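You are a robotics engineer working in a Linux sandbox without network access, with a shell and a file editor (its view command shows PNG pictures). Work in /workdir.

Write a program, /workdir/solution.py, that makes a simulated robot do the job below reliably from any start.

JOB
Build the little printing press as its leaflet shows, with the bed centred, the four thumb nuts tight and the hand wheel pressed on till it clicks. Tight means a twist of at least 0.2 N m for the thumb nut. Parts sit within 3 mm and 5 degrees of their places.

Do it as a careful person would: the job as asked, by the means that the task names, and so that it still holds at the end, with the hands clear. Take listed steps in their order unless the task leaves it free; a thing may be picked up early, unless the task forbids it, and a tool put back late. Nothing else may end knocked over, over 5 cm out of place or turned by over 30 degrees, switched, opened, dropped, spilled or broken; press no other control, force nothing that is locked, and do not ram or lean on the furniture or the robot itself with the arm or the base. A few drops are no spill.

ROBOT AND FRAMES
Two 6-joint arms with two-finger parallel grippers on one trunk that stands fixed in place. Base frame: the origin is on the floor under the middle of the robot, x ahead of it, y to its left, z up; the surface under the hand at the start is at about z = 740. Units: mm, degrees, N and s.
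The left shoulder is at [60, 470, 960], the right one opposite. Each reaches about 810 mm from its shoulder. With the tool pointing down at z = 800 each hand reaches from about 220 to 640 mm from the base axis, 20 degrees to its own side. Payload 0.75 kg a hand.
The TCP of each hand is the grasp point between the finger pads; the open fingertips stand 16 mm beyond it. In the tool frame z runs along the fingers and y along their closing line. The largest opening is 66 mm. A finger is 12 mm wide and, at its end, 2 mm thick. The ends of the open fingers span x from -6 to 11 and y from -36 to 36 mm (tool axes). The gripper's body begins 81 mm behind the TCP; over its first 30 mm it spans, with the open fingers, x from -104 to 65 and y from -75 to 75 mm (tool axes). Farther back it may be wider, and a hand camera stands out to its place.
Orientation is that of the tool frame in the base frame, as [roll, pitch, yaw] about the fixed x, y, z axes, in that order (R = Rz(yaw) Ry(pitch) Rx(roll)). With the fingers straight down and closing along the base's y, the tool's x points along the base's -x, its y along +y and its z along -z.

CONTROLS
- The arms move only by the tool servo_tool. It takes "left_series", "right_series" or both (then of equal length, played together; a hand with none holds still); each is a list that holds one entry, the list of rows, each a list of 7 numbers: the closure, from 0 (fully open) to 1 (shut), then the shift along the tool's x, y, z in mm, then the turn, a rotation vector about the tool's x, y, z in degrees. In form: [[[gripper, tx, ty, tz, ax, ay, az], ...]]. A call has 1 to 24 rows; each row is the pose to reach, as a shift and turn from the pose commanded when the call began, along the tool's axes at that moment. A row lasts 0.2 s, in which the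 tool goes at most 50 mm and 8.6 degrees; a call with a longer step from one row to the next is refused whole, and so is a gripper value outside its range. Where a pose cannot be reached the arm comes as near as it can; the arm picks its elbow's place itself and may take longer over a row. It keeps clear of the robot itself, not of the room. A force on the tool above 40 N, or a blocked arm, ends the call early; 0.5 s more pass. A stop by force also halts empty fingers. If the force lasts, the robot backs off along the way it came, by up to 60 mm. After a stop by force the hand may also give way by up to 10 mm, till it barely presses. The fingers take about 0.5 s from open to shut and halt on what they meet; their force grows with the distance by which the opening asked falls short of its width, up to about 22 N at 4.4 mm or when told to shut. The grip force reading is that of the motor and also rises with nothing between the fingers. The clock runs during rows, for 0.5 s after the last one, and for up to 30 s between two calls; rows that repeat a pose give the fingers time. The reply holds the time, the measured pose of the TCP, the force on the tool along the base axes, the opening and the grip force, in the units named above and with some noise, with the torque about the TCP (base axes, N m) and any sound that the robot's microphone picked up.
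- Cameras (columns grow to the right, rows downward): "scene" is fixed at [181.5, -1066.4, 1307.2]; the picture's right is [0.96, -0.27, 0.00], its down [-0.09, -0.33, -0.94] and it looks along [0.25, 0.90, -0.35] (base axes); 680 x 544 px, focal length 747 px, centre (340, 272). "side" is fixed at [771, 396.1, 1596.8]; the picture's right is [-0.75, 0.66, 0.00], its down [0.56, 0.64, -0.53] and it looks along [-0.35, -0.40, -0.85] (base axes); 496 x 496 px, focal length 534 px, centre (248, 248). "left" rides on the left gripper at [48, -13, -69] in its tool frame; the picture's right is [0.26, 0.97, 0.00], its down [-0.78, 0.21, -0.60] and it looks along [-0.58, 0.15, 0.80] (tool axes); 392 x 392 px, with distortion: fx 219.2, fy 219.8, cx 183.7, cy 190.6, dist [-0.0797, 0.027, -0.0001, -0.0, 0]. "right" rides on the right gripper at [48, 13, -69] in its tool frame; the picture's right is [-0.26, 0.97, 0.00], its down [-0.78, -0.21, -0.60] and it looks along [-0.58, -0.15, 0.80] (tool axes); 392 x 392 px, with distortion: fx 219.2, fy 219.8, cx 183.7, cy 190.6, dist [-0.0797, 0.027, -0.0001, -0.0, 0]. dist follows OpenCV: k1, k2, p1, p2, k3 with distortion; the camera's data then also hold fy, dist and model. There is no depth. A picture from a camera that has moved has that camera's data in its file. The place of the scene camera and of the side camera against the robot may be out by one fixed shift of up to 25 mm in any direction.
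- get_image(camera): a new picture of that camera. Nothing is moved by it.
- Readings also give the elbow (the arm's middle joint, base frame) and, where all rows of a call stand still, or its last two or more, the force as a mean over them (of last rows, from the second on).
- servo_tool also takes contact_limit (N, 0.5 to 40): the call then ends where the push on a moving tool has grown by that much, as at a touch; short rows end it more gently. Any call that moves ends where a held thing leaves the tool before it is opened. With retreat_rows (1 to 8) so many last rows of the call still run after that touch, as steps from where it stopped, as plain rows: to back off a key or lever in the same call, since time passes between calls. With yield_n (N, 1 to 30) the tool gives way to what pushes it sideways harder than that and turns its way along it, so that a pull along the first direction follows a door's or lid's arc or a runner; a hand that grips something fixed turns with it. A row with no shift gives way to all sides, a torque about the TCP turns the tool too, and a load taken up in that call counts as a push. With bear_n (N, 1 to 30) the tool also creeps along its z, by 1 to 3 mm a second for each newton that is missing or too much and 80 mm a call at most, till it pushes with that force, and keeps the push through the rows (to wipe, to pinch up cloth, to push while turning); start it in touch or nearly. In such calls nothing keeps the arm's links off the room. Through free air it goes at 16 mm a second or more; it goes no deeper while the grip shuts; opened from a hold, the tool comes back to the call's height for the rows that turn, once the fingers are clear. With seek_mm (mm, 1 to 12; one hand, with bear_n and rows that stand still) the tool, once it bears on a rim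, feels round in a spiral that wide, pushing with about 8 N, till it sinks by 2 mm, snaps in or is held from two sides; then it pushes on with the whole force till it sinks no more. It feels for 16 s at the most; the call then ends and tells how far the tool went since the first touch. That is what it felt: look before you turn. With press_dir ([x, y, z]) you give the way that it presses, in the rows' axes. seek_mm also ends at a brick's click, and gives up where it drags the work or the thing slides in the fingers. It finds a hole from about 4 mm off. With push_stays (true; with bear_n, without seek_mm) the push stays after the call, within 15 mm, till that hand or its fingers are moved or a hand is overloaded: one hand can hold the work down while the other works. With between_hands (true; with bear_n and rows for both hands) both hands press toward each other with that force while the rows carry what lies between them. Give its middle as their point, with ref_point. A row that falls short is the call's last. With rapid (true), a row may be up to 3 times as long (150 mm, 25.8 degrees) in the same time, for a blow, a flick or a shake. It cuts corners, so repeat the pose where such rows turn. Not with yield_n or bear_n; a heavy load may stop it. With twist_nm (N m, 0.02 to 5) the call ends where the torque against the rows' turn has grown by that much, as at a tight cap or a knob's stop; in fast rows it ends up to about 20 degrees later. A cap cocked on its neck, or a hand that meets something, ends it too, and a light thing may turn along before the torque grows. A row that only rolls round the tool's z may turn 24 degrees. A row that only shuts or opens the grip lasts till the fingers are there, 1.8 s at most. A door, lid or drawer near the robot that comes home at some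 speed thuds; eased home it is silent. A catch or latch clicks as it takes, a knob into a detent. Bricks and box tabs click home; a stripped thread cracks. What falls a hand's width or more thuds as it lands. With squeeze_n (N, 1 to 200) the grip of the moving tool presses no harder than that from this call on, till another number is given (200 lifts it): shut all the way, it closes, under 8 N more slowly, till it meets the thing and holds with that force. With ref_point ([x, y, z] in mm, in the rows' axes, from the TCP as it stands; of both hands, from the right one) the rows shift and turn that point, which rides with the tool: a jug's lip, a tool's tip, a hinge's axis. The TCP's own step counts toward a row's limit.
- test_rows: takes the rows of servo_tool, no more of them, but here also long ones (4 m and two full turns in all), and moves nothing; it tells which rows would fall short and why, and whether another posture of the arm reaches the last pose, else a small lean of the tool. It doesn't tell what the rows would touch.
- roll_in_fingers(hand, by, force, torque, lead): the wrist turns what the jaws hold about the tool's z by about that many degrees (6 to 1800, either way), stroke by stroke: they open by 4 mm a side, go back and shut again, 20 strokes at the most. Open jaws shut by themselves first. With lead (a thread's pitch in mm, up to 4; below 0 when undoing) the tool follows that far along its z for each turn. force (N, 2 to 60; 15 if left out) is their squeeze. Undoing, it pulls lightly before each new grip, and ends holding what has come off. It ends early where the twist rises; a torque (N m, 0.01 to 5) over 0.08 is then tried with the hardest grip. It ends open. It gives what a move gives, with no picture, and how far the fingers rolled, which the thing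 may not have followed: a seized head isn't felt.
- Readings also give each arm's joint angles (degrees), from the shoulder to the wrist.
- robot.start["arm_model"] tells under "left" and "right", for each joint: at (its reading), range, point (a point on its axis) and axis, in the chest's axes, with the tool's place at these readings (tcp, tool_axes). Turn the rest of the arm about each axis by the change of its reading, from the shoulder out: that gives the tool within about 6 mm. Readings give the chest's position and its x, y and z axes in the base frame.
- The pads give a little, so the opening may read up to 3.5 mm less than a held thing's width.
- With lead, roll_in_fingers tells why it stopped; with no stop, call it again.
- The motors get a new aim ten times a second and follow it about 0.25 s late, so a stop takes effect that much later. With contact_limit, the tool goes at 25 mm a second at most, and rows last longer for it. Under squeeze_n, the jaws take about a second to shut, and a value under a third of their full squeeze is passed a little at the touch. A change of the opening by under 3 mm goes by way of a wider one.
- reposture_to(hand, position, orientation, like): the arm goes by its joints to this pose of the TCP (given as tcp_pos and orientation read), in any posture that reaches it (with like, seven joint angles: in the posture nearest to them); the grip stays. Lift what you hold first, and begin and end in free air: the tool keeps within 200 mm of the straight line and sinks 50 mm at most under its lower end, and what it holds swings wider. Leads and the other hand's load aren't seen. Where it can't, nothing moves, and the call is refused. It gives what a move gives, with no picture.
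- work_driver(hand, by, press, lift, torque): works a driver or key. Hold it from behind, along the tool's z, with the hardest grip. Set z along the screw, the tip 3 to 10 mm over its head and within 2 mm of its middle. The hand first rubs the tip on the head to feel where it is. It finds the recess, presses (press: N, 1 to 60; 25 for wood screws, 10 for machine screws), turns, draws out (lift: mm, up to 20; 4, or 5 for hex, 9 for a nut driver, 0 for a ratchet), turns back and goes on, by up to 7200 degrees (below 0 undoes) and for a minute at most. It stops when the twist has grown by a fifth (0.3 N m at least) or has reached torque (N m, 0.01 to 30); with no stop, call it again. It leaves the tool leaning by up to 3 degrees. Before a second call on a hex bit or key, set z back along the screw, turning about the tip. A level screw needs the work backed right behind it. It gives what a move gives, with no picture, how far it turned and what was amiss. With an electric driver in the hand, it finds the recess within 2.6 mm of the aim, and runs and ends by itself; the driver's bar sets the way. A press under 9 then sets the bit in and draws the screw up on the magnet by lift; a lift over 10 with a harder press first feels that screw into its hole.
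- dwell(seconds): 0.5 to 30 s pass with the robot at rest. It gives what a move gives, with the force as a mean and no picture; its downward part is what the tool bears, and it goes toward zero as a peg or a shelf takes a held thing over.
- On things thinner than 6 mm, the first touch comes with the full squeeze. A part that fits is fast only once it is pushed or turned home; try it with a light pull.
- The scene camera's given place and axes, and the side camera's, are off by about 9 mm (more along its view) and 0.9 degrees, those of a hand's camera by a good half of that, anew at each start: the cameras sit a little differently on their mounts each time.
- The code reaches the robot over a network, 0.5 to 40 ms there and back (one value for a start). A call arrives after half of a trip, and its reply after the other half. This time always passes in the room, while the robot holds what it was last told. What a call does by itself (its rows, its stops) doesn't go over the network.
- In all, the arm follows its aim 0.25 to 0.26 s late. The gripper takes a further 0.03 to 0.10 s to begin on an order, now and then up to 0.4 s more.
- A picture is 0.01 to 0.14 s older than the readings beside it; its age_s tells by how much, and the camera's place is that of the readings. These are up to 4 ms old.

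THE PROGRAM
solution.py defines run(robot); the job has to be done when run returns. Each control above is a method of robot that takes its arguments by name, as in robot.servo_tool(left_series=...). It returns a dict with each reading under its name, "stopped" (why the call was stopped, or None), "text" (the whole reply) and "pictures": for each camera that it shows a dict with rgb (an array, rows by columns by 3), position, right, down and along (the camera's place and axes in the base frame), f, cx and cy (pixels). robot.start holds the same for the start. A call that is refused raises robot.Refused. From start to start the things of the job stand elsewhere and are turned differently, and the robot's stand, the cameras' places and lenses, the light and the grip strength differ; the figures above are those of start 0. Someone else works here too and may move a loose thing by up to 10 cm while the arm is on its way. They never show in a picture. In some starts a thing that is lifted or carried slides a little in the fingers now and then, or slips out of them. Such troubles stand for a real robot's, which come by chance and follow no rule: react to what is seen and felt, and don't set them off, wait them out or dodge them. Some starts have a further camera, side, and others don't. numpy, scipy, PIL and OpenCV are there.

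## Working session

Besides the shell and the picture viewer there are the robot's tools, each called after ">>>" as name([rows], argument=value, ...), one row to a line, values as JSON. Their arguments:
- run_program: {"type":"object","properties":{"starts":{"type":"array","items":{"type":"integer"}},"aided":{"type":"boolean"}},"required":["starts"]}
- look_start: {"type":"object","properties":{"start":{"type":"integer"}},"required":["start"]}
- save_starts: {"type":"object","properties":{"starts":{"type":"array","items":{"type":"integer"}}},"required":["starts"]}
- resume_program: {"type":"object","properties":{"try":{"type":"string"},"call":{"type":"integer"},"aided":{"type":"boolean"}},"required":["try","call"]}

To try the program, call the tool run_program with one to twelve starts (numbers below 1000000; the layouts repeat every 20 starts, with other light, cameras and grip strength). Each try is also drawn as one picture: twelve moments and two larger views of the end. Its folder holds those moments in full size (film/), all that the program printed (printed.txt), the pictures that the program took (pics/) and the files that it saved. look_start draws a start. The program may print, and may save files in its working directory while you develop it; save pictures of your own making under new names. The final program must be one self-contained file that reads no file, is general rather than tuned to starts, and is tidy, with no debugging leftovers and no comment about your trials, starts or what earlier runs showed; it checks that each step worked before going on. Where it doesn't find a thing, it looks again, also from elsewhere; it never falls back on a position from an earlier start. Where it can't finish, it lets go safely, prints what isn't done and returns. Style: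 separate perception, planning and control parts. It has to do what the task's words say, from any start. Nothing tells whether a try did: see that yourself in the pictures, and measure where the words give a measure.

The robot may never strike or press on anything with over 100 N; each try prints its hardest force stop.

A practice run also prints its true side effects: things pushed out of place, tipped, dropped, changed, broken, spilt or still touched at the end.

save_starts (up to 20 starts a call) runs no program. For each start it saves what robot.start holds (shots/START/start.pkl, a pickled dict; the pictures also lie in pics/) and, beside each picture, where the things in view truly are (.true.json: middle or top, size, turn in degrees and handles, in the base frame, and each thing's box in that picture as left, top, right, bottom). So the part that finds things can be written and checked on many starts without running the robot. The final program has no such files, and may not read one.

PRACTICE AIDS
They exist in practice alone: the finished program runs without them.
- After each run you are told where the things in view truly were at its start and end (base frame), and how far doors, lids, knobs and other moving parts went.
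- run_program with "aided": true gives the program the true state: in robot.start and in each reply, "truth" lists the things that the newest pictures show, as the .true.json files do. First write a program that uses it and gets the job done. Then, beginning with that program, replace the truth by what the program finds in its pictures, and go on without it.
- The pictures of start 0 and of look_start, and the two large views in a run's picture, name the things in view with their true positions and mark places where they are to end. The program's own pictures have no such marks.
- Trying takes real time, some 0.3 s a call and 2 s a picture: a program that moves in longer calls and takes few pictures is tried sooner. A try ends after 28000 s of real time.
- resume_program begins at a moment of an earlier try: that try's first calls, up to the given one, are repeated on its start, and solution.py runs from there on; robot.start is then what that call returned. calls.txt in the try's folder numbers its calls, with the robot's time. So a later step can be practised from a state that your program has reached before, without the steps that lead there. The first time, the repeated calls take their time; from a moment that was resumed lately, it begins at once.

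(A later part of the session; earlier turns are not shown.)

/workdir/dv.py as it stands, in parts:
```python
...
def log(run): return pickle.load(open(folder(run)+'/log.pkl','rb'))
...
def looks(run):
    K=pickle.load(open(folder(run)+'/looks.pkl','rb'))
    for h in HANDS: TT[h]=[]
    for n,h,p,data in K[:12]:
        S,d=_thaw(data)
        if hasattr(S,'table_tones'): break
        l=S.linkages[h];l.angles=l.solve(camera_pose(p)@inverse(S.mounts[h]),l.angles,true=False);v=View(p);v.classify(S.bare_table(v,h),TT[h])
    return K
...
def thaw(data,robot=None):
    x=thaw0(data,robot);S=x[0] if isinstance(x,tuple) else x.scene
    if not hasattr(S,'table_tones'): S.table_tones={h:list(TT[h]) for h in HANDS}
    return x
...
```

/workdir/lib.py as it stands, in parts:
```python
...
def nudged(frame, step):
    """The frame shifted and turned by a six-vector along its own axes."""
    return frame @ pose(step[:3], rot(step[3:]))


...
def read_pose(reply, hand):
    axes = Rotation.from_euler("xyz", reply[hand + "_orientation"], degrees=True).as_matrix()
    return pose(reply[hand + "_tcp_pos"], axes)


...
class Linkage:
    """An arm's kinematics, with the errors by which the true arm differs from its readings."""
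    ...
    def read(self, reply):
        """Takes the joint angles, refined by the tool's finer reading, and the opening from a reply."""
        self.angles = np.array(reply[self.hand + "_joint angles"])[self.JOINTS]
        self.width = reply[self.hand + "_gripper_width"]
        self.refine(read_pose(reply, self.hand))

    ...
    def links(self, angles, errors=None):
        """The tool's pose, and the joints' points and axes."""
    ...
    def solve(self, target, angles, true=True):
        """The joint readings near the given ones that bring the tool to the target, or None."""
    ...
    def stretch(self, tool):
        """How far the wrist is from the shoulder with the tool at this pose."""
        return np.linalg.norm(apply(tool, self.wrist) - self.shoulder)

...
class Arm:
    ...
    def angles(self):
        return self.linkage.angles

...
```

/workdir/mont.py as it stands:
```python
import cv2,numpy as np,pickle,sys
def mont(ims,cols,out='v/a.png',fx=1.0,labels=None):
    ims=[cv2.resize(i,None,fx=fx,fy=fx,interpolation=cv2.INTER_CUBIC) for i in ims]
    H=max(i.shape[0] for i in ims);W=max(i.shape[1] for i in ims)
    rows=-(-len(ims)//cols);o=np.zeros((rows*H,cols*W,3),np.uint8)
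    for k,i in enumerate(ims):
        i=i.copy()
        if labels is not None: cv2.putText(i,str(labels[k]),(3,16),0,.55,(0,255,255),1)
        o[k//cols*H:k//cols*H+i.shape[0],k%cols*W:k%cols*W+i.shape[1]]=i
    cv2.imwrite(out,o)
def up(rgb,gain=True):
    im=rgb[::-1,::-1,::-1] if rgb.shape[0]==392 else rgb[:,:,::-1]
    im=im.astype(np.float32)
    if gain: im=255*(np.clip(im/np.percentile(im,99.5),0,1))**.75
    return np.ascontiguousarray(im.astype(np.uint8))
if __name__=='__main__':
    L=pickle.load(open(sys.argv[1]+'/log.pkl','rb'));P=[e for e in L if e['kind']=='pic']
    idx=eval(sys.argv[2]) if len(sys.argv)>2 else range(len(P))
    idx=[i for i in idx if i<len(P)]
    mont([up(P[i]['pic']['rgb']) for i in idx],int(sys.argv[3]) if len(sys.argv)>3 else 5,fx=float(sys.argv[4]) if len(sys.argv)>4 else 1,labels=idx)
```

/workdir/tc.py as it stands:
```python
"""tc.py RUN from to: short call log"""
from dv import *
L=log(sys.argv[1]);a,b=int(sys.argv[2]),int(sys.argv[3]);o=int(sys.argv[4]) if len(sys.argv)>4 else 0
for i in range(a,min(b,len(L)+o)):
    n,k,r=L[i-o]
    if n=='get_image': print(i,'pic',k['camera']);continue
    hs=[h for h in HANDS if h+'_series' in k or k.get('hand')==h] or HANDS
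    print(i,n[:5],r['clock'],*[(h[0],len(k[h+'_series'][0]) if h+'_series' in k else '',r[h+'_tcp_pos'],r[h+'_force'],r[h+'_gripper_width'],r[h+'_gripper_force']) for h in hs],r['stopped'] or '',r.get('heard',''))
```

```bash
cd /workdir && python3 tc.py 024_start69 670 678; python3 tc.py 024_start70 323 331;  python3 tc.py 024_start74 367 374; python3 tc.py 024_start75 555 563; python3 - <<'E'
from dv import *
for s in range(68,78):
    L=log(f'024_start{s}');S=thaw(looks(f'024_start{s}')[0][3])[0];l=S.linkages['right']
    for i,(n,k,r) in enumerate(L):
        if k.get('squeeze_n') and 'right_series' in k and r['right_tcp_pos'][0]>640:
            l.read(r);print(s,i,r['right_joint angles'],round(l.stretch(read_pose(r,'right'))),r['right_force'],L[i-1][2].get('right_force'),r['right_gripper_width'],bool(r['stopped']))
E
```

```text
670 servo 941.2 ('r', 1, [659.9, -159.5, 793.1], [-13.2, -6.1, 3.2], 37.1, 0.2)  
671 servo 942.0 ('r', 1, [659.0, -160.6, 792.2], [-7.7, -3.4, 1.5], 37.1, 0.1)  
672 servo 943.7 ('r', 6, [670.5, -160.3, 771.9], [-27.1, -13.5, 8.6], 38.3, 2.0)  
673 servo 944.5 ('r', 1, [671.3, -160.4, 771.8], [-31.2, -15.4, 14.5], 39.1, 4.0)  
674 servo 945.2 ('r', 1, [671.6, -160.4, 771.9], [-19.7, -10.2, 17.2], 40.0, 6.2)  
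675 servo 946.0 ('r', 1, [669.0, -160.7, 770.3], [-7.8, -4.0, 1.0], 37.0, 0.1) stopped in row 1 (right hand): the force on the tool passed its limit at 46 N (the readings are from after the stop); the commanded pose is now the measured one 
676 servo 946.7 ('r', 1, [671.0, -160.6, 772.3], [1.3, 0.0, 0.7], 48.5, 0.1)  
677 servo 948.3 ('r', 5, [647.2, -160.8, 816.5], [22.2, 11.5, -5.8], 48.9, 0.0)  
323 servo 463.1 ('r', 3, [656.6, -150.9, 792.4], [-19.5, -9.9, 3.3], 42.2, 0.1)  
324 pic right
325 servo 464.3 ('r', 1, [656.6, -149.8, 792.0], [-15.2, -7.7, 3.8], 42.2, 0.1)  
326 servo 465.1 ('r', 1, [658.0, -147.3, 796.4], [-20.4, -10.2, 2.5], 42.2, 0.2)  
327 servo 466.9 ('r', 6, [670.2, -148.7, 773.7], [-26.8, -13.2, 10.4], 42.5, 1.9)  
328 servo 467.7 ('r', 1, [667.3, -148.5, 771.5], [4.1, 1.6, 2.6], 34.3, 32.0) stopped in row 1 (right hand): the force on the tool passed its limit at 40 N (the readings are from after the stop); the commanded pose is now the measured one 
329 servo 469.1 ('r', 4, [665.2, -150.6, 797.9], [24.3, 12.8, -11.5], 31.0, 31.9)  
330 pic right
367 pic right
368 servo 513.7 ('r', 3, [657.1, -150.7, 797.0], [-19.0, -9.7, 4.2], 41.6, 0.1)  
369 pic right
370 servo 515.0 ('r', 1, [658.1, -147.6, 797.8], [-16.7, -8.2, 3.8], 41.6, 0.1)  
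371 servo 516.7 ('r', 6, [670.9, -149.7, 777.9], [-28.5, -14.6, 11.6], 42.6, 2.7)  
372 servo 517.7 ('r', 1, [671.8, -149.2, 778.7], [0.9, 0.0, 6.6], 43.2, 0.9) stopped in row 1 (right hand): the force on the tool passed its limit at 40 N (the readings are from after the stop); the commanded pose is now the measured one 
373 servo 518.6 ('r', 1, [672.2, -149.0, 779.1], [13.1, 5.7, -0.4], 54.8, 0.1)  
555 pic right
556 servo 719.4 ('r', 1, [655.2, -145.9, 797.5], [-11.7, -6.7, 4.7], 42.1, 0.1)  
557 servo 721.1 ('r', 6, [668.3, -145.4, 777.7], [-27.1, -13.2, 8.0], 43.0, 2.0)  
558 servo 721.9 ('r', 1, [668.6, -145.5, 777.7], [-15.1, -7.9, 11.3], 43.2, 3.1)  
559 servo 722.6 ('r', 1, [669.1, -145.4, 777.9], [-30.9, -15.7, 12.5], 43.4, 4.1)  
560 servo 723.4 ('r', 1, [668.6, -143.5, 777.1], [10.3, 6.2, -0.8], 35.4, 0.1) stopped in row 1 (right hand): the force on the tool passed its limit at 40 N (the readings are from after the stop); the commanded pose is now the measured one 
561 servo 724.8 ('r', 4, [664.6, -147.6, 802.9], [21.5, 11.7, -11.4], 30.9, 31.0)  
562 pic right
68 357 [28.8, 63.0, 0.0, 47.4, -1.4, 35.3, -63.5] 576 [-11.1, -4.7, 7.9] [-19.8, -10.7, 4.3] 33.9 False
69 675 [26.5, 63.5, 0.0, 46.0, 2.5, 38.7, -73.0] 578 [-7.8, -4.0, 1.0] [-19.7, -10.2, 17.2] 37.0 True
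69 687 [27.0, 61.3, 0.0, 52.3, -0.1, 31.1, -71.6] 567 [-20.7, -9.9, 8.2] [-21.0, -10.4, 7.3] 34.9 False
70 328 [27.4, 63.8, 0.0, 45.7, 2.5, 37.6, -66.9] 579 [4.1, 1.6, 2.6] [-26.8, -13.2, 10.4] 34.3 True
71 903 [27.1, 64.5, 0.0, 43.7, 3.3, 39.5, -67.1] 581 [-6.8, -3.0, 10.0] [-0.3, 0.5, 7.1] 34.0 False
72 421 [28.0, 61.8, 0.0, 49.9, 1.2, 33.1, -64.8] 572 [-21.7, -10.8, 11.0] [-23.6, -11.6, 8.1] 34.5 False
73 400 [27.4, 63.6, 0.0, 46.0, 3.2, 37.3, -68.8] 578 [-6.6, -2.7, 7.4] [-21.2, -11.5, 4.9] 33.8 False
74 382 [27.8, 63.4, 0.0, 45.9, 1.4, 36.2, -72.4] 578 [-24.5, -12.8, 6.1] [-3.6, -0.7, 9.6] 30.8 False
75 560 [28.3, 62.7, 0.0, 47.9, -0.8, 34.0, -63.9] 575 [10.3, 6.2, -0.8] [-30.9, -15.7, 12.5] 35.4 True
76 327 [26.3, 64.7, 0.0, 43.8, 2.7, 41.4, -71.6] 581 [-17.8, -7.6, 12.5] [-8.7, -4.3, 9.6] 33.8 False
77 365 [28.1, 63.5, 0.0, 46.5, 0.4, 36.1, -65.0] 577 [-7.0, -2.5, 10.4] [-24.4, -11.9, 8.4] 34.5 False
```

```bash
cd /workdir && grep -n -A14 "pick right black" runs/024_start69/notes.txt | cut -c1-130 | head -40; grep -n -A9 "pick right black" runs/024_start75/notes.txt | cut -c1-130 | head -24; for s in 68 70 72 73 74 76 77; do grep -A30 "pick right black" runs/024_start$s/notes.txt | awk '/== 2/{exit} {print}' | cut -c1-120 | tail -4; done
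```

```text
41:pick right black roller [ 618.4 -141.6  761.5] tilt 31 32 34.5 401.9
42-peck black roller [0. 0.] [-4.7  3.  16.3  0.8 -0.2  1.5]
43-   slide 6.5 None [-5.7  3.4 13.7  0.6  0.4  1.6] [7.7, 16.6, 12.8]
44-   slide 9.2 3.5 [-3.4  2.3 16.   0.4  2.3 -0.2] [14.2, 31.0, 1.3]
45-peck black roller [0. 0.] [-4.4 -7.8 12.2 -0.2 -0.1  1.5]
46-   slide 6.5 None [-4.3 -7.4 11.8 -0.3 -0.2  1.4] [-14.2, 1.8, 25.1]
47-   slide 7.3 3.5 [-4.6 -7.6  9.  -0.3  0.2  1.8] [-13.5, 8.2, 26.3]
48-   slide 4.5 3.5 [-4.5 -7.   5.  -0.1  0.5  2.7] [-11.9, 17.1, 26.3]
49-   slide 0.5 3.5 [-4.1 -7.   3.6  0.2  0.2  3.4] [-1.2, -3.5, -0.8]
50-peck black roller [0. 0.] [-6.7 -4.9 19.5  0.1  0.6  2. ]
51-   slide 6.5 None [-7.1 -5.1 16.4  0.   0.7  1.8] [-12.0, -13.0, 29.0]
52-   slide 11.9 3.5 [-4.8 -4.9  4.6  0.3 -0.2  2.9] [-4.4, 14.6, 21.7]
53-   slide 0.1 -1.0 [-1.7 -4.5  3.3 -0.5  0.7  3. ] [-1.5, 21.4, 9.2]
54-peck black roller [0. 0.] [ 1.  -3.2  8.2  0.5 -0.3 -0.6]
55-   slide 6.5 None [ 1.  -2.9  8.   0.3 -0.4 -0.4] [-7.6, 8.1, 12.3]
--
94:pick right black roller [ 272.4 -321.9  755.8] tilt 9 32 31.0 681.0
95-peck black roller [0. 0.] [ 0.3 -0.6 10.1  1.5 -0.2 -0.1]
96-   slide 6.5 None [-1.   0.9  7.2  0.1  0.4  0.1] [-1.0, -1.4, 3.1]
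97-   slide 2.7 0.7 [ 1.   0.3  0.8 -0.   0.1 -0.1] [-2.3, -7.7, 3.3]
98-   slide -3.2 -1.0 [0.6 0.5 0.6 0.2 0.1 0.1] [-4.5, -13.5, 6.9]
99-seated black roller [ 0.8  0.4 -0.4  0.   0.3  0.3] [87.7 63.6 95.4] 700.3
100-== 2 black roller call 486 clock 700.3 real 1088
101-pick left rest [506.6 392.6 762.6] tilt 0 20 19.1 713.0
102-peck rest [0. 0.] [ 0.5 -0.1 13.5 -0.1 -0.6  0.1]
103-   slide 8.5 None [ 1.2  3.3  9.7  0.6 -0.6  0.1] [-1.6, 1.7, 2.9]
104-   slide 5.2 1.2 [ 1.6  3.8  9.2  0.6 -0.4  0.2] [-11.1, 18.4, 7.1]
105-peck rest [0. 0.] [-1.7 -1.4 12.  -0.3 -0.2  0.1]
106-   slide 8.5 None [-0.4  2.3 10.7  0.2 -0.2  0. ] [-12.3, 18.7, 0.8]
107-   slide 6.2 2.2 [-0.2  3.1  9.   0.6 -0.2  0. ] [9.0, -12.1, 9.0]
108-peck rest [1.3 0. ] [ 1.9  0.4 12.3 -0.4 -0.3  0.1]
38:pick right black roller [ 624.3 -142.5  761.2] tilt 24 32 30.9 287.8
39-peck black roller [0. 0.] [-0.8  0.3 11.6 -0.3 -0.2 -0.1]
40-   slide 6.5 None [-0.7  0.3 11.4 -0.3 -0.2 -0.2] [-0.9, -5.6, 3.3]
41-   slide 6.9 3.5 [-0.7  0.3 11.3 -0.3 -0.2 -0.2] [-0.2, -4.7, 3.2]
42-peck black roller [0. 0.] [ 2.3 -0.9 16.4  0.3 -0.5  0.1]
43-   slide 6.5 None [ 2.3 -0.8 14.6  0.3 -0.6  0.2] [-1.9, -3.2, 3.2]
44-   slide 10.1 3.5 [ 2.3 -0.9 14.5  0.3 -0.6  0.2] [0.0, -4.0, 3.2]
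45-peck black roller [0. 0.] [ 0.2  0.2 11.  -0.8 -0.4  0. ]
46-   slide 6.5 None [ 0.2  0.6 10.5 -0.5 -0.2 -0.3] [-1.0, -1.2, 3.4]
47-   slide 6.0 3.5 [ 0.2  0.8 10.4 -0.5 -0.2 -0.3] [-0.9, -1.9, 4.1]
--
89:pick right black roller [ 273.4 -195.7  755.7] tilt 4 32 31.0 440.9
90-peck black roller [0. 0.] [ 0.   0.4 11.5  0.2  0.1  0.1]
91-   slide 6.5 None [-0.9  0.4  7.3  0.1  0.3  0.1] [-2.7, -4.4, 2.8]
92-   slide 2.8 0.8 [-1.1 -0.3  3.6 -0.1  0.5 -0. ] [-1.3, -5.7, 3.6]
93-   slide -0.9 1.6 [-0.9  0.5  0.7  0.1  0.4  0.2] [0.5, 1.6, 5.0]
94-   slide -3.3 3.2 [-1.   0.6  0.   0.4  0.3  0.3] [-1.7, 2.0, 8.1]
95-seated black roller [-1.3  0.3 -0.5 -0.  -0.6 -0.2] [89.5 53.5 96.4] 458.8
96-== 2 black roller call 352 clock 458.8 real 678
97-pick left rest [474.1 386.4 762.6] tilt 0 20 19.1 472.6
98-peck rest [0. 0.] [-1.8 -1.5 10.8 -0.8  0.   0.1]
   slide 6.5 None [-0.6  0.5  8.1  0.   0.   0.1] [-0.7, 0.8, 1.8]
   slide 3.6 1.6 [-1.8 -0.   4.4 -0.   0.5  0.2] [0.1, 1.5, 3.3]
   slide -0.1 2.4 [-0.4 -0.6  0.2  0.1  0.5  0.2] [0.4, 2.2, 2.8]
seated black roller [ 0.  -0.1 -0.5  0.   0.2  0.2] [95.8 66.8 96.4] 236.9
   slide 6.5 None [ 1.9  0.1  4.8  0.  -0.4  0. ] [-4.3, -13.7, 3.2]
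   slide 0.3 -1.0 [-0.2  0.4  0.3  0.  -0.4 -0.1] [-4.5, -13.8, 3.2]
   slide -3.7 -1.0 [-1.   0.7 -0.7  0.3  0.1 -0.3] [0.6, 2.8, 3.3]
seated black roller [-0.8  0.3 -0.8 -0.   0.4 -0.3] [89.6 63.3 96.3] 275.9
   slide 6.5 None [ 2.6  0.6  5.9  0.1 -0.3 -0.2] [-4.2, -14.0, 2.1]
   slide 1.4 -0.6 [-0.6 -0.1  1.4 -0.1 -0.3 -0.2] [-3.2, -13.7, 2.8]
   slide -2.6 -0.6 [-1.6 -0.3 -0.6  0.2 -0.2  0.2] [-0.3, 1.4, 6.2]
seated black roller [-0.8  0.4 -0.7  0.   0.1  0.3] [94.7 65.6 96.5] 324.8
peck black roller [0. 0.] [ 0.3 -0.  11.   0.5  0.3  0. ]
   slide 6.5 None [-0.4  0.6  7.   0.2  0.1 -0. ] [-3.2, -8.8, 2.8]
   slide 2.5 0.5 [ 0.8 -0.2  0.1 -0.2 -0.1 -0.4] [-1.6, -5.1, 3.6]
seated black roller [ 1.6  0.3 -0.3 -0.   0.2 -0. ] [90.  56.7 96.1] 322.6
   slide 6.5 None [-1.3 -0.6  6.8  0.   0.1  0.1] [-1.3, 1.3, 2.2]
   slide 2.3 0.3 [-0.7  1.4  2.   0.   0.3 -0. ] [-2.4, -9.8, 3.6]
   slide -2.0 0.0 [-1.   0.4 -0.2  0.   0.4 -0.1] [-0.1, 0.8, 3.6]
seated black roller [ 0.1  0.2 -0.4 -0.   0.5 -0.2] [95.4 64.2 96.3] 270.8
   slide 6.5 None [-0.6  1.3  7.5 -0.   0.4  0. ] [-1.8, -10.4, 2.7]
   slide 3.0 1.0 [-0.9 -1.5  4.   0.2  0.5 -0.2] [-1.6, -8.4, 2.5]
   slide -0.5 2.0 [-0.7  0.2  0.2  0.3  0.2 -0.2] [-5.2, -13.2, 6.1]
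seated black roller [ 0.1  0.3  0.  -0.   0.   0.2] [87.7 54.1 96.4] 272.0
   slide 6.5 None [ 1.9  2.1  6.6  0.1  0.1 -0.4] [-2.4, -6.0, 2.8]
   slide 2.1 0.1 [ 0.4 -0.9  0.9 -0.  -0.1 -0.1] [-2.5, -9.9, 4.7]
   slide -3.1 -1.0 [-0.3 -0.   0.3  0.2 -0.   0.1] [-4.7, -15.7, 8.8]
seated black roller [-0.5  0.3 -0.7  0.  -0.1 -0. ] [90.3 62.  96.4] 243.8
```

```bash
cd /workdir && cat > tq.py <<'E'
"""tq.py RUN a b hand: measured joints and the sent step in joint space"""
from dv import *
np.set_printoptions(precision=2)
L=log(sys.argv[1]);a,b,h=int(sys.argv[2]),int(sys.argv[3]),sys.argv[4]
l=Linkage(L[0][2],h);prev=None
for i in range(a,b):
    n,k,r=L[i]
    if n=='get_image': print(i,'pic');continue
    if h+'_series' not in k: continue
    row=np.array(k[h+'_series'][0][-1][1:])
    l.read(r)
    if prev is not None:
        dq=l.solve(nudged(l.links(prev)[0],row),prev,true=False)-prev
        print(i,len(k[h+'_series'][0]),'sent',dq,'moved',l.angles-prev,r[h+'_force'],r[h+'_tcp_pos'])
    prev=l.angles.copy()
print(prev)
E
grep -n "clock\|pick right black" runs/024_start75/notes.txt | head -5; python3 - <<'E'
from dv import *
L=log('024_start75');print([i for i,(n,k,r) in enumerate(L) if 287<r.get('clock',0)<292])
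L=log('024_start69');print([i for i,(n,k,r) in enumerate(L) if 401<r.get('clock',0)<405]);K=looks('024_start69');print([(i,k[0]) for i,k in enumerate(K) if 245<k[0]<300])
E
```

```text
1:== survey call 26 clock 42.1 real 83
11:== base call 118 clock 194.0 real 302
25:== 0 saddle call 149 clock 230.9 real 360
37:== 1 saddle call 176 clock 270.2 real 412
38:pick right black roller [ 624.3 -142.5  761.2] tilt 24 32 30.9 287.8
[185, 186]
[246, 247]
[(73, 248), (74, 250), (75, 252), (76, 254), (77, 256), (78, 258), (79, 260), (80, 262), (81, 271), (82, 273), (83, 275), (84, 277), (85, 279), (86, 281), (87, 283), (88, 285), (89, 287), (90, 298)]
```

```bash
cd /workdir; ls; wc -l src/*.py
```

```text
__pycache__
back.py
boxcal.py
bundle.py
dv.py
e_.py
ed.py
errm.py
ex_lib.py
fing.pkl
fing.py
fit0.py
fit1.py
fj.py
fj2.py
fj3.py
fs.py
g0.py
lag.py
lag2.py
leaf.py
lib.py
lk.py
mk.sh
mock.py
mont.py
moves.pkl
p1.py
pics
plot.py
runs
shots
show.py
solution.py
src
src_v1
st1.py
st2.py
start0
stats.py
stiff.py
t1.py
t_settle.py
t_survey.py
tb.py
tc.py
tcl.py
te.py
tf.py
tj.py
tl.py
tm.py
tp.py
tq.py
tq2.py
tri.py
ts.py
ts2.py
tv.py
v
wheel.py
z.py
z2.py
   435 src/a_core.py
   584 src/b_vision.py
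   234 src/c_plan.py
   191 src/d_arm.py
   378 src/e_hand.py
   338 src/f_job.py
    72 src/y_rec.py
  2232 total
```

```bash
cd /workdir; cat src/a_core.py
```

```text
"""Builds the little printing press with two arms and their hand cameras.

The file has four parts: geometry and the kit's drawings, perception (a filter that fits the drawings to
the pictures and calibrates the arms as it goes), planning (reach, clearance, free places) and control
(moves, grasps and the leaflet's steps). Lengths are in mm, angles in degrees, poses are 4 x 4 matrices.
"""
import collections
import functools
import itertools
import re

import cv2
import numpy as np
from scipy.spatial import ConvexHull
from scipy.spatial.transform import Rotation

HANDS = ("left", "right")
TABLE = 740.0
RAD = np.pi / 180
AXES = np.eye(3)
X, Y, Z = AXES


class Trouble(Exception):
    """A step did not work out."""


class Missing(Trouble):
    """A part is nowhere to be seen."""


# ======================================================================================================
# Geometry
# ======================================================================================================

def rot(vector):
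    return cv2.Rodrigues(np.asarray(vector, float) * RAD)[0]


def rotvec(matrix):
    return Rotation.from_matrix(matrix[:3, :3]).as_rotvec(degrees=True)


def pose(position=(0, 0, 0), axes=AXES):
    result = np.eye(4)
    result[:3, :3], result[:3, 3] = axes, position
    return result


def inverse(frame):
    return pose(-frame[:3, :3].T @ frame[:3, 3], frame[:3, :3].T)


def apply(frame, points):
    return np.asarray(points, float) @ frame[:3, :3].T + frame[:3, 3]


def nudged(frame, step):
    """The frame shifted and turned by a six-vector along its own axes."""
    return frame @ pose(step[:3], rot(step[3:]))


def offset(start, end):
    """The six-vector that nudges start onto end."""
    between = inverse(start) @ end
    return np.r_[between[:3, 3], rotvec(between)]


def shifted(frame, shift):
    return pose(frame[:3, 3] + shift, frame[:3, :3])


def carried(inner):
    """Maps a small nudge of a frame to the nudge of a frame that rides in it at the pose inner."""
    back = inner[:3, :3].T
    result = np.zeros((6, 6))
    result[:3, :3] = result[3:, 3:] = back
    result[:3, 3:] = back @ np.cross(AXES, inner[:3, 3]).T * RAD
    return result


def unit(vectors):
    return vectors / (np.linalg.norm(vectors, axis=-1, keepdims=True) + 1e-12)


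def heading(vector):
    return np.degrees(np.arctan2(vector[1], vector[0]))


def wrapped(angle, period=360):
    return (angle + period / 2) % period - period / 2


def read_pose(reply, hand):
    axes = Rotation.from_euler("xyz", reply[hand + "_orientation"], degrees=True).as_matrix()
    return pose(reply[hand + "_tcp_pos"], axes)


def downward(yaw=0.0, pitch=0.0, roll=0.0):
    """Tool axes with the fingers down; pitch swings their tips forward, away from the camera."""
    return rot(Z * yaw) @ rot(X * roll) @ rot(Y * -pitch) @ np.diag([-1.0, 1, -1])


class Solid:
    """A convex body, kept as its corners and its face planes."""

    def __init__(self, corners):
        self.corners = np.array(corners, float)
        self.planes = np.unique(ConvexHull(self.corners).equations.round(6), axis=0)

    def distance(self, points):
        return (points @ self.planes[:, :3].T + self.planes[:, 3]).max(-1)

    def blocks(self, eye, points, margin):
        """Whether the body, grown by margin, stands between the eye and each point."""
        height = self.planes[:, :3] @ eye + self.planes[:, 3] - margin
        slope = (points - eye) @ self.planes[:, :3].T
        slope[np.abs(slope) < 1e-9] = 1e-9
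        reach = -height / slope
        return np.where(slope < 0, reach, 0).max(1).clip(0) < np.where(slope > 0, reach, 1).min(1).clip(None, 1)


class Body:
    """Several solids, for quick clearance checks."""

    def __init__(self, solids):
        self.corners, self.planes = np.vstack([s.corners for s in solids]), np.vstack([s.planes for s in solids])
        self.firsts = np.cumsum([0] + [len(solid.planes) for solid in solids[:-1]])

    def distance(self, points):
        return np.maximum.reduceat(self.planes[:, :3] @ points.T + self.planes[:, 3:], self.firsts).min()


def cuboid(low, high):
    return Solid(list(itertools.product(*zip(low, high))))


PALE = ("white", "cream")       # colours that show on top faces only: in shade they look like the table


class Shape:
    """A drawing of a thing: its solids, its sharp edges and its round sides, sampled every few mm."""

    def __init__(self, colour, step=2.5):
        self.colour, self.step, self.solids = colour, step, []
        self.spin = 0.0                    # how far lobes may be turned about y without that being of any account
        self.edges = np.zeros((0, 13))     # point, tangent, the two faces' normals, trust
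        self.sides = np.zeros((0, 8))      # point on the axis, axis, radius, trust

    def line(self, start, end, face, other, trust=1.0):
        start, end = np.array(start, float), np.array(end, float)
        length = np.linalg.norm(end - start)
        along = (end - start) / length
        margin = min(1.5, length / 2)
        rows = [[*(start + s * along), *along, *face, *other, trust]
                for s in np.linspace(margin, length - margin, max(1, int(length / self.step)))]
        self.edges = np.vstack([self.edges, rows])

    def groove(self, level, half_width, radius):
        """A half-round groove along x in the top or bottom face."""
        normal, angles = np.sign(level) * Z, np.linspace(0, np.pi, 10)[:, None]
        for side in (-1, 1):
            self.line((-half_width, side * radius, level), (half_width, side * radius, level), normal, normal, 0.8)
            arc = (side * half_width, 0, level) + radius * (np.cos(angles) * Y - np.sin(angles) * normal)
            for start, end in zip(arc[:-1], arc[1:]):
                self.line(start, end, side * X, side * X)

    def box(self, low, high, without=None):
        middle, half, first = np.add(low, high) / 2, np.subtract(high, low) / 2, len(self.edges)
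        for i, a, b in itertools.product(range(3), (-1, 1), (-1, 1)):
            along, face, other = AXES[i], a * AXES[i - 1], b * AXES[i - 2]
            centre = middle + (face + other) * half
            self.line(centre - along * half, centre + along * half, face, other)
        if without:
            self.edges = self.edges[[i < first or not without(*e[:3]) for i, e in enumerate(self.edges)]]
        self.solids.append(cuboid(low, high))
        return self

    def ring(self, centre, axis, radius, face, rim, trust=1.0):
        """A circle on a face: the rim of a cylinder, or the mouth of a hole."""
        count = max(14, int(8 * radius / self.step))
        spokes = self.spokes(axis, count)
        normal = np.tile(face * AXES[axis], (count, 1))
        self.edges = np.vstack([self.edges, np.c_[centre + radius * spokes, np.cross(AXES[axis], spokes), normal,
                                                  spokes if rim else normal, np.full(count, trust)]])
        return self

    def cylinder(self, centre, axis, radius, low, high, trust=1.0, rims=(1, 1)):
        centre, along = np.array(centre, float), AXES[axis]
        for share, level, face in zip(rims, (low, high), (-1, 1)):
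            if share:
                self.ring(centre + level * along, axis, radius, face, True, trust * share)
        levels = np.linspace(low + 1.5, high - 1.5, max(1, int((high - low) / self.step)))
        self.sides = np.vstack([self.sides, [[*(centre + s * along), *along, radius, trust] for s in levels]])
        self.solids.append(Solid([centre + s * along + radius * u for s in (low, high) for u in self.spokes(axis, 16)]))
        return self

    @staticmethod
    def spokes(axis, count):
        angles = np.linspace(0, 2 * np.pi, count, endpoint=False)[:, None]
        return np.cos(angles) * AXES[axis - 2] + np.sin(angles) * AXES[axis - 1]

    def body(self):
        return Body(self.solids)

    def skeleton(self):
        """Points spread over the surface, for clearance checks."""
        rounds = [self.sides[::2, :3] + self.sides[::2, 6:7] * np.cross(self.sides[::2, 3:6], s * u)
                  for u in AXES for s in (-1, 1)]
        return np.vstack([self.edges[::2, :3], *(solid.corners for solid in self.solids), *rounds])

    def outline(self, frame, up):
        """Rows of point, tangent, outward direction, trust and whether the colour may end there. The shape's frame
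        and the way up are given in the axes of the camera that sees it."""
        e, eye, up = self.edges, inverse(frame)[:3, 3], up @ frame[:3, :3]
        view = unit(eye - e[:, :3])
        first, second = (e[:, 6:9] * view).sum(1), (e[:, 9:12] * view).sum(1)
        silhouette = np.minimum(first, second) < 0.025
        brim = (np.abs((e[:, 6:9] - e[:, 9:12]) @ up) > 0.9) & (self.colour in PALE)
        outward = e[:, 6:9] + e[:, 9:12]
        trust = e[:, 12] * np.where(outward @ up < -0.9, 0.4, 1)
        outward -= np.outer(outward @ up * (brim & ~silhouette), up)
        rows = [np.c_[e[:, :6], outward, trust, silhouette | brim][np.maximum(first, second) > 0.025]]
        centre, axis, radius = self.sides[:, :3], self.sides[:, 3:6], self.sides[:, 6:7]
        view = eye - centre
        view -= axis * (view * axis).sum(1, keepdims=True)
        lean = np.minimum(radius / (np.linalg.norm(view, axis=1, keepdims=True) + 1e-9), 0.99)
        for sign in (-1, 1):
            normal = lean * unit(view) + sign * np.sqrt(1 - lean ** 2) * np.cross(axis, unit(view))
            rows.append(np.c_[centre + radius * normal, axis, normal, self.sides[:, 7], np.ones(len(centre))])
        return np.vstack(rows)


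# ======================================================================================================
# The kit, as drawn in its leaflet, and the gripper
# ======================================================================================================

PLATE, THREAD_END, STUD_TOP, STUD_X, STUD_Y, REST_Y = 15.0, 105.0, 122.0, 60.0, 28.0, 58.0
STUDS = [(sx * STUD_X, sy * STUD_Y) for sx in (-1, 1) for sy in (-1, 1)]
AXLE_END, AXLE_COLLAR, HUB_FACE = 112.0, 98.0, 12.0


def draw_block(colour, height, grooves):
    top = height / 2
    shape = Shape(colour).box((-9.9, -39.9, -top), (9.9, 39.9, top), lambda x, y, z: abs(y) < 7.5 and np.sign(z) in grooves)
    for y, face in itertools.product((-STUD_Y, STUD_Y), (-1, 1)):
        shape.ring((0, y, face * top), 2, 4.4, face, False, 1.5 if colour == "black" else 2.5)
    for face in grooves:
        shape.groove(face * top, 9.9, 5.6)
    return shape


def draw_rest():
    shape = Shape("grey").box((-9.9, -35.9, -23), (9.9, 35.9, 17), lambda x, y, z: z > 15 and abs(y) > 30)
    for side, (low, high) in ((-1, (-35.9, -32)), (1, (32, 35.9))):
        shape.box((-9.9, low, 17), (9.9, high, 23), lambda x, y, z: z < 17.1).ring((0, side * 20, -23), 2, 3.3, -1, False)
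    return shape


def draw_nut():
    shape = Shape("yellow").cylinder((0, 0, 0), 2, 13.25, -6.1, 6.1)
    return shape.ring((0, 0, 6.5), 2, 3.9, 1, False).ring((0, 0, -6.5), 2, 3.9, -1, False)


def draw_base():
    shape = Shape("green", 4).box((-80, -80, 3), (80, 80, PLATE - 1.6))
    for x, y in STUDS:
        shape.cylinder((x, y, 0), 2, 3.95, PLATE, STUD_TOP - 1, 0.3, (0, 0))
    return shape


def draw_roller(colour, trust, long_end):
    shape = Shape(colour).cylinder((0, 0, 0), 1, 15.9, -29.8, 29.8, trust)
    shape.cylinder((0, 0, 0), 1, 9, -46.3, 46.3, 0.2).cylinder((0, 0, 0), 1, 5, -70.5, 70.5, 0.15, (1, not long_end))
    if long_end:
        shape.cylinder((0, 0, 0), 1, 6, 73, AXLE_COLLAR, 0.15)
        shape.cylinder((0, 0, 0), 1, 4.5, AXLE_COLLAR, AXLE_END - 0.5, 0.15, (0, 1))
    return shape


def draw_wheel():
    shape = Shape("yellow").cylinder((0, 0, 0), 1, 27.1, -6, 6, 0.4, (0, 0))
    rim = Shape.spokes(1, 96) * (27 + np.cos(np.arange(96) * np.pi / 4))[:, None]
    for face, (start, end) in itertools.product((-Y, Y), zip(rim, np.roll(rim, -1, 0))):
        shape.line(start + 6 * face, end + 6 * face, face, unit(np.cross(end - start, Y)), 0.6)
    shape.spin = 9.0
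    return shape.cylinder((0, 0, 0), 1, 10, -HUB_FACE, -6, 1, (1, 0)).ring((0, -HUB_FACE, 0), 1, 4.5, -1, False)


# Every loose part has its origin in its middle, z up and y along its length or axle.
SHAPES = {
    "base": draw_base(),
    "saddle": draw_block("black", 24, (1,)),
    "spacer": draw_block("white", 45, (-1, 1)),
    "clamp": draw_block("red", 22, (-1,)),
    "rest": draw_rest(),
    "bed": Shape("cream", 3).box((-29, -80, -5.6), (29, 80, 5.6)),
    "nut": draw_nut(),
    "black roller": draw_roller("black", 1, False),
    "silver roller": draw_roller("steel", 0.5, True),
    "wheel": draw_wheel(),
}
COUNTS = {"base": 1, "saddle": 2, "spacer": 2, "clamp": 2, "rest": 2, "bed": 1, "nut": 4,
          "black roller": 1, "silver roller": 1, "wheel": 1}
STANDING = {"base": 0, "saddle": 12, "spacer": 22.5, "clamp": 11, "rest": 23, "bed": 5.6, "nut": 7,
            "black roller": 21.3, "silver roller": 21.3, "wheel": 33}
ROUND = ("black roller", "silver roller", "wheel")      # these start on stands
BLOCKS = ("saddle", "spacer", "clamp", "rest")

# The ways in which a part can lie on the table, as turns from upright; half a turn about z covers all of each.
ON_END, TURNED = X * 90, Z * 180
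LIES = {kind: [] for kind in SHAPES} | dict.fromkeys(BLOCKS, [Y * 90, Y * -90, Y * 180, ON_END, -ON_END])
LIES |= {"spacer": [Y * 90, ON_END], "nut": [ON_END], "wheel": [TURNED, ON_END, -ON_END], "silver roller": [TURNED]}
LIES = {kind: [AXES] + [rot(turn) for turn in turns] for kind, turns in LIES.items()}


def resting_height(kind, axes):
    """The height of a part's middle when it lies on the table with these axes."""
    if axes[2, 2] > 0.9 and kind not in ROUND:
        return STANDING[kind]
    return 0.1 - (SHAPES[kind].body.corners @ axes[2]).min()


TIP = np.array([3.0, 0.0, 16.0])        # middle of the fingertips' ends, in the tool frame
OPENING = 66.0


@functools.lru_cache(64)
def finger_solids(width):
    blade = [(x, y, z) for z, xs, ys in ((16, (-1.9, 8), (0, 1.8)), (-25, (-16.7, 16.2), (4.1, 19.7)),
                                         (-48, (-25, 21), (6.4, 25))) for x in xs for y in ys]
    knuckle = [(x, y, z) for z, xs in ((-40, (-23, 19)), (-52, (-28, 29)), (-64, (-28, 29)), (-85, (-24, 26)))
               for x in xs for y in (6, 25)]
    return [Solid((np.array(piece) + width / 2 * Y) * (1, side, 1)) for piece in (blade, knuckle) for side in (-1, 1)]


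def finger_outline(width):
    """Points on the fingers' silhouettes, their tangents, and directions that lead off the finger."""
    lines = (((7.97, 1.74, 16), (16.2, 19.7, -25), (1, 0, 0), np.linspace(0.08, 0.95, 14)),
             ((7.97, 0, 16), (-1.9, 0, 16), (0, -1, 1), np.linspace(0.25, 0.75, 5)),
             ((-1.9, 0, 16), (-23.84, 6.09, -45), (-0.2, -1, 0), np.linspace(0.08, 0.95, 20)))
    rows = np.array([[*(np.add(a, s * np.subtract(b, a)) + width / 2 * Y), *unit(np.subtract(b, a)), *out, 1, 1]
                     for a, b, out, shares in lines for s in shares])
    return np.vstack([rows, rows * np.r_[np.tile((1, -1, 1), 3), 1, 1]])


class Linkage:
    """An arm's kinematics, with the errors by which the true arm differs from its readings."""

    JOINTS = [0, 1, 3, 4, 5, 6]
    OFFSETS, SAG, SHOULDER, LENGTHS, PLAY, MOUNT = (slice(0, 6), slice(6, 9), slice(9, 15), slice(15, 17),
                                                    slice(17, 23), slice(23, 29))
    SPREAD = np.array([0.7, 0.7, 0.7, 1.5, 2.5, 2.5, 0.3, 0.3, 0.3, 3, 3, 3, 0.2, 0.2, 0, 1, 1,
                       0.04, 0.04, 0.05, 0.08, 0.08, 0.08, 5, 5, 5, 0.35, 0.35, 0.35])
    SIZE = len(SPREAD)

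    def __init__(self, start, hand):
        model = start["arm_model"][hand]
        chest = pose(start["chest position"], np.array(start["chest axes"]).T)
        self.home = np.array(model["at"])[self.JOINTS]
        self.limits = np.array(model["range"])[self.JOINTS]
        self.points = apply(chest, np.array(model["point"])[self.JOINTS])
        self.axes = unit(np.array(model["axis"])[self.JOINTS]) @ chest[:3, :3].T
        self.tool = chest @ pose(model["tcp"], Rotation.from_matrix(np.array(model["tool_axes"]).T).as_matrix())
        self.shoulder = self.points[1]
        self.wrist = apply(inverse(self.tool), self.points[4])
        self.hand, self.errors = hand, np.zeros(self.SIZE)
        self.read(start)

    def read(self, reply):
        """Takes the joint angles, refined by the tool's finer reading, and the opening from a reply."""
        self.angles = np.array(reply[self.hand + "_joint angles"])[self.JOINTS]
        self.width = reply[self.hand + "_gripper_width"]
        self.refine(read_pose(reply, self.hand))

    def refine(self, tool):
        angles = self.solve(tool, self.angles, true=False)
        if angles is not None:
            self.angles = angles

    def links(self, angles, errors=None):
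        """The tool's pose, and the joints' points and axes."""
        frame, points, axes = np.eye(4), [], []
        if errors is not None:
            frame = nudged(pose(self.shoulder), errors[self.SHOULDER]) @ pose(-self.shoulder)
        for i, (point, axis, turn) in enumerate(zip(self.points, self.axes, angles - self.home)):
            if errors is not None and i in (2, 3):
                frame = frame @ pose(unit(point - self.points[i - 1]) * errors[self.LENGTHS][i - 2])
            points.append(frame[:3, :3] @ point + frame[:3, 3])
            axes.append(frame[:3, :3] @ axis)
            turned = rot(axis * turn)
            frame = frame @ pose(point - turned @ point, turned)
        return frame @ self.tool, np.array(points), np.array(axes)

    def true_tool(self, angles, errors=None):
        errors = self.errors if errors is None else errors
        tool, points, axes = self.links(angles)
        bent = angles + errors[self.OFFSETS] + errors[self.PLAY]
        for sag, joint, arm, usual in zip(errors[self.SAG], (1, 2, 4), (500, 350, 200), (1, 1, 0)):
            lever = (points[4] + tool[:3, 3]) / 2 - points[joint]
            bent[joint] += sag * (2 * (lever[0] * axes[joint, 1] - lever[1] * axes[joint, 0]) / arm - 2 * usual)
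        return self.links(bent, errors)[0]

    def jacobian(self, angles):
        """The tool's shift and turn, in base axes, for a degree of each joint."""
        tool, points, axes = self.links(angles)
        return np.vstack([np.cross(axes, tool[:3, 3] - points).T * RAD, axes.T])

    def solve(self, target, angles, true=True):
        """The joint readings near the given ones that bring the tool to the target, or None."""
        angles = np.array(angles, float)
        for _ in range(30):
            tool = self.true_tool(angles) if true else self.links(angles)[0]
            miss = np.r_[target[:3, 3] - tool[:3, 3], rotvec(target[:3, :3] @ tool[:3, :3].T)]
            if np.abs(miss).max() < 0.003:
                return angles
            step = np.linalg.lstsq(self.jacobian(angles), miss, rcond=1e-6)[0]
            angles += step * min(1, 25 / np.abs(step).max())
            angles[2] = max(angles[2], 14)
        return None

    def stretch(self, tool):
        """How far the wrist is from the shoulder with the tool at this pose."""
        return np.linalg.norm(apply(tool, self.wrist) - self.shoulder)

    def sensitivity(self, angles):
        """The nudge of the true tool for a unit of each error."""
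        tool = self.true_tool(angles)
        result = np.zeros((6, self.SIZE))
        for i in range(self.PLAY.start):
            result[:, i] = offset(tool, self.true_tool(angles, self.errors + 0.01 * np.eye(self.SIZE)[i])) / 0.01
        result[:, self.PLAY] = result[:, self.OFFSETS]
        return result
```

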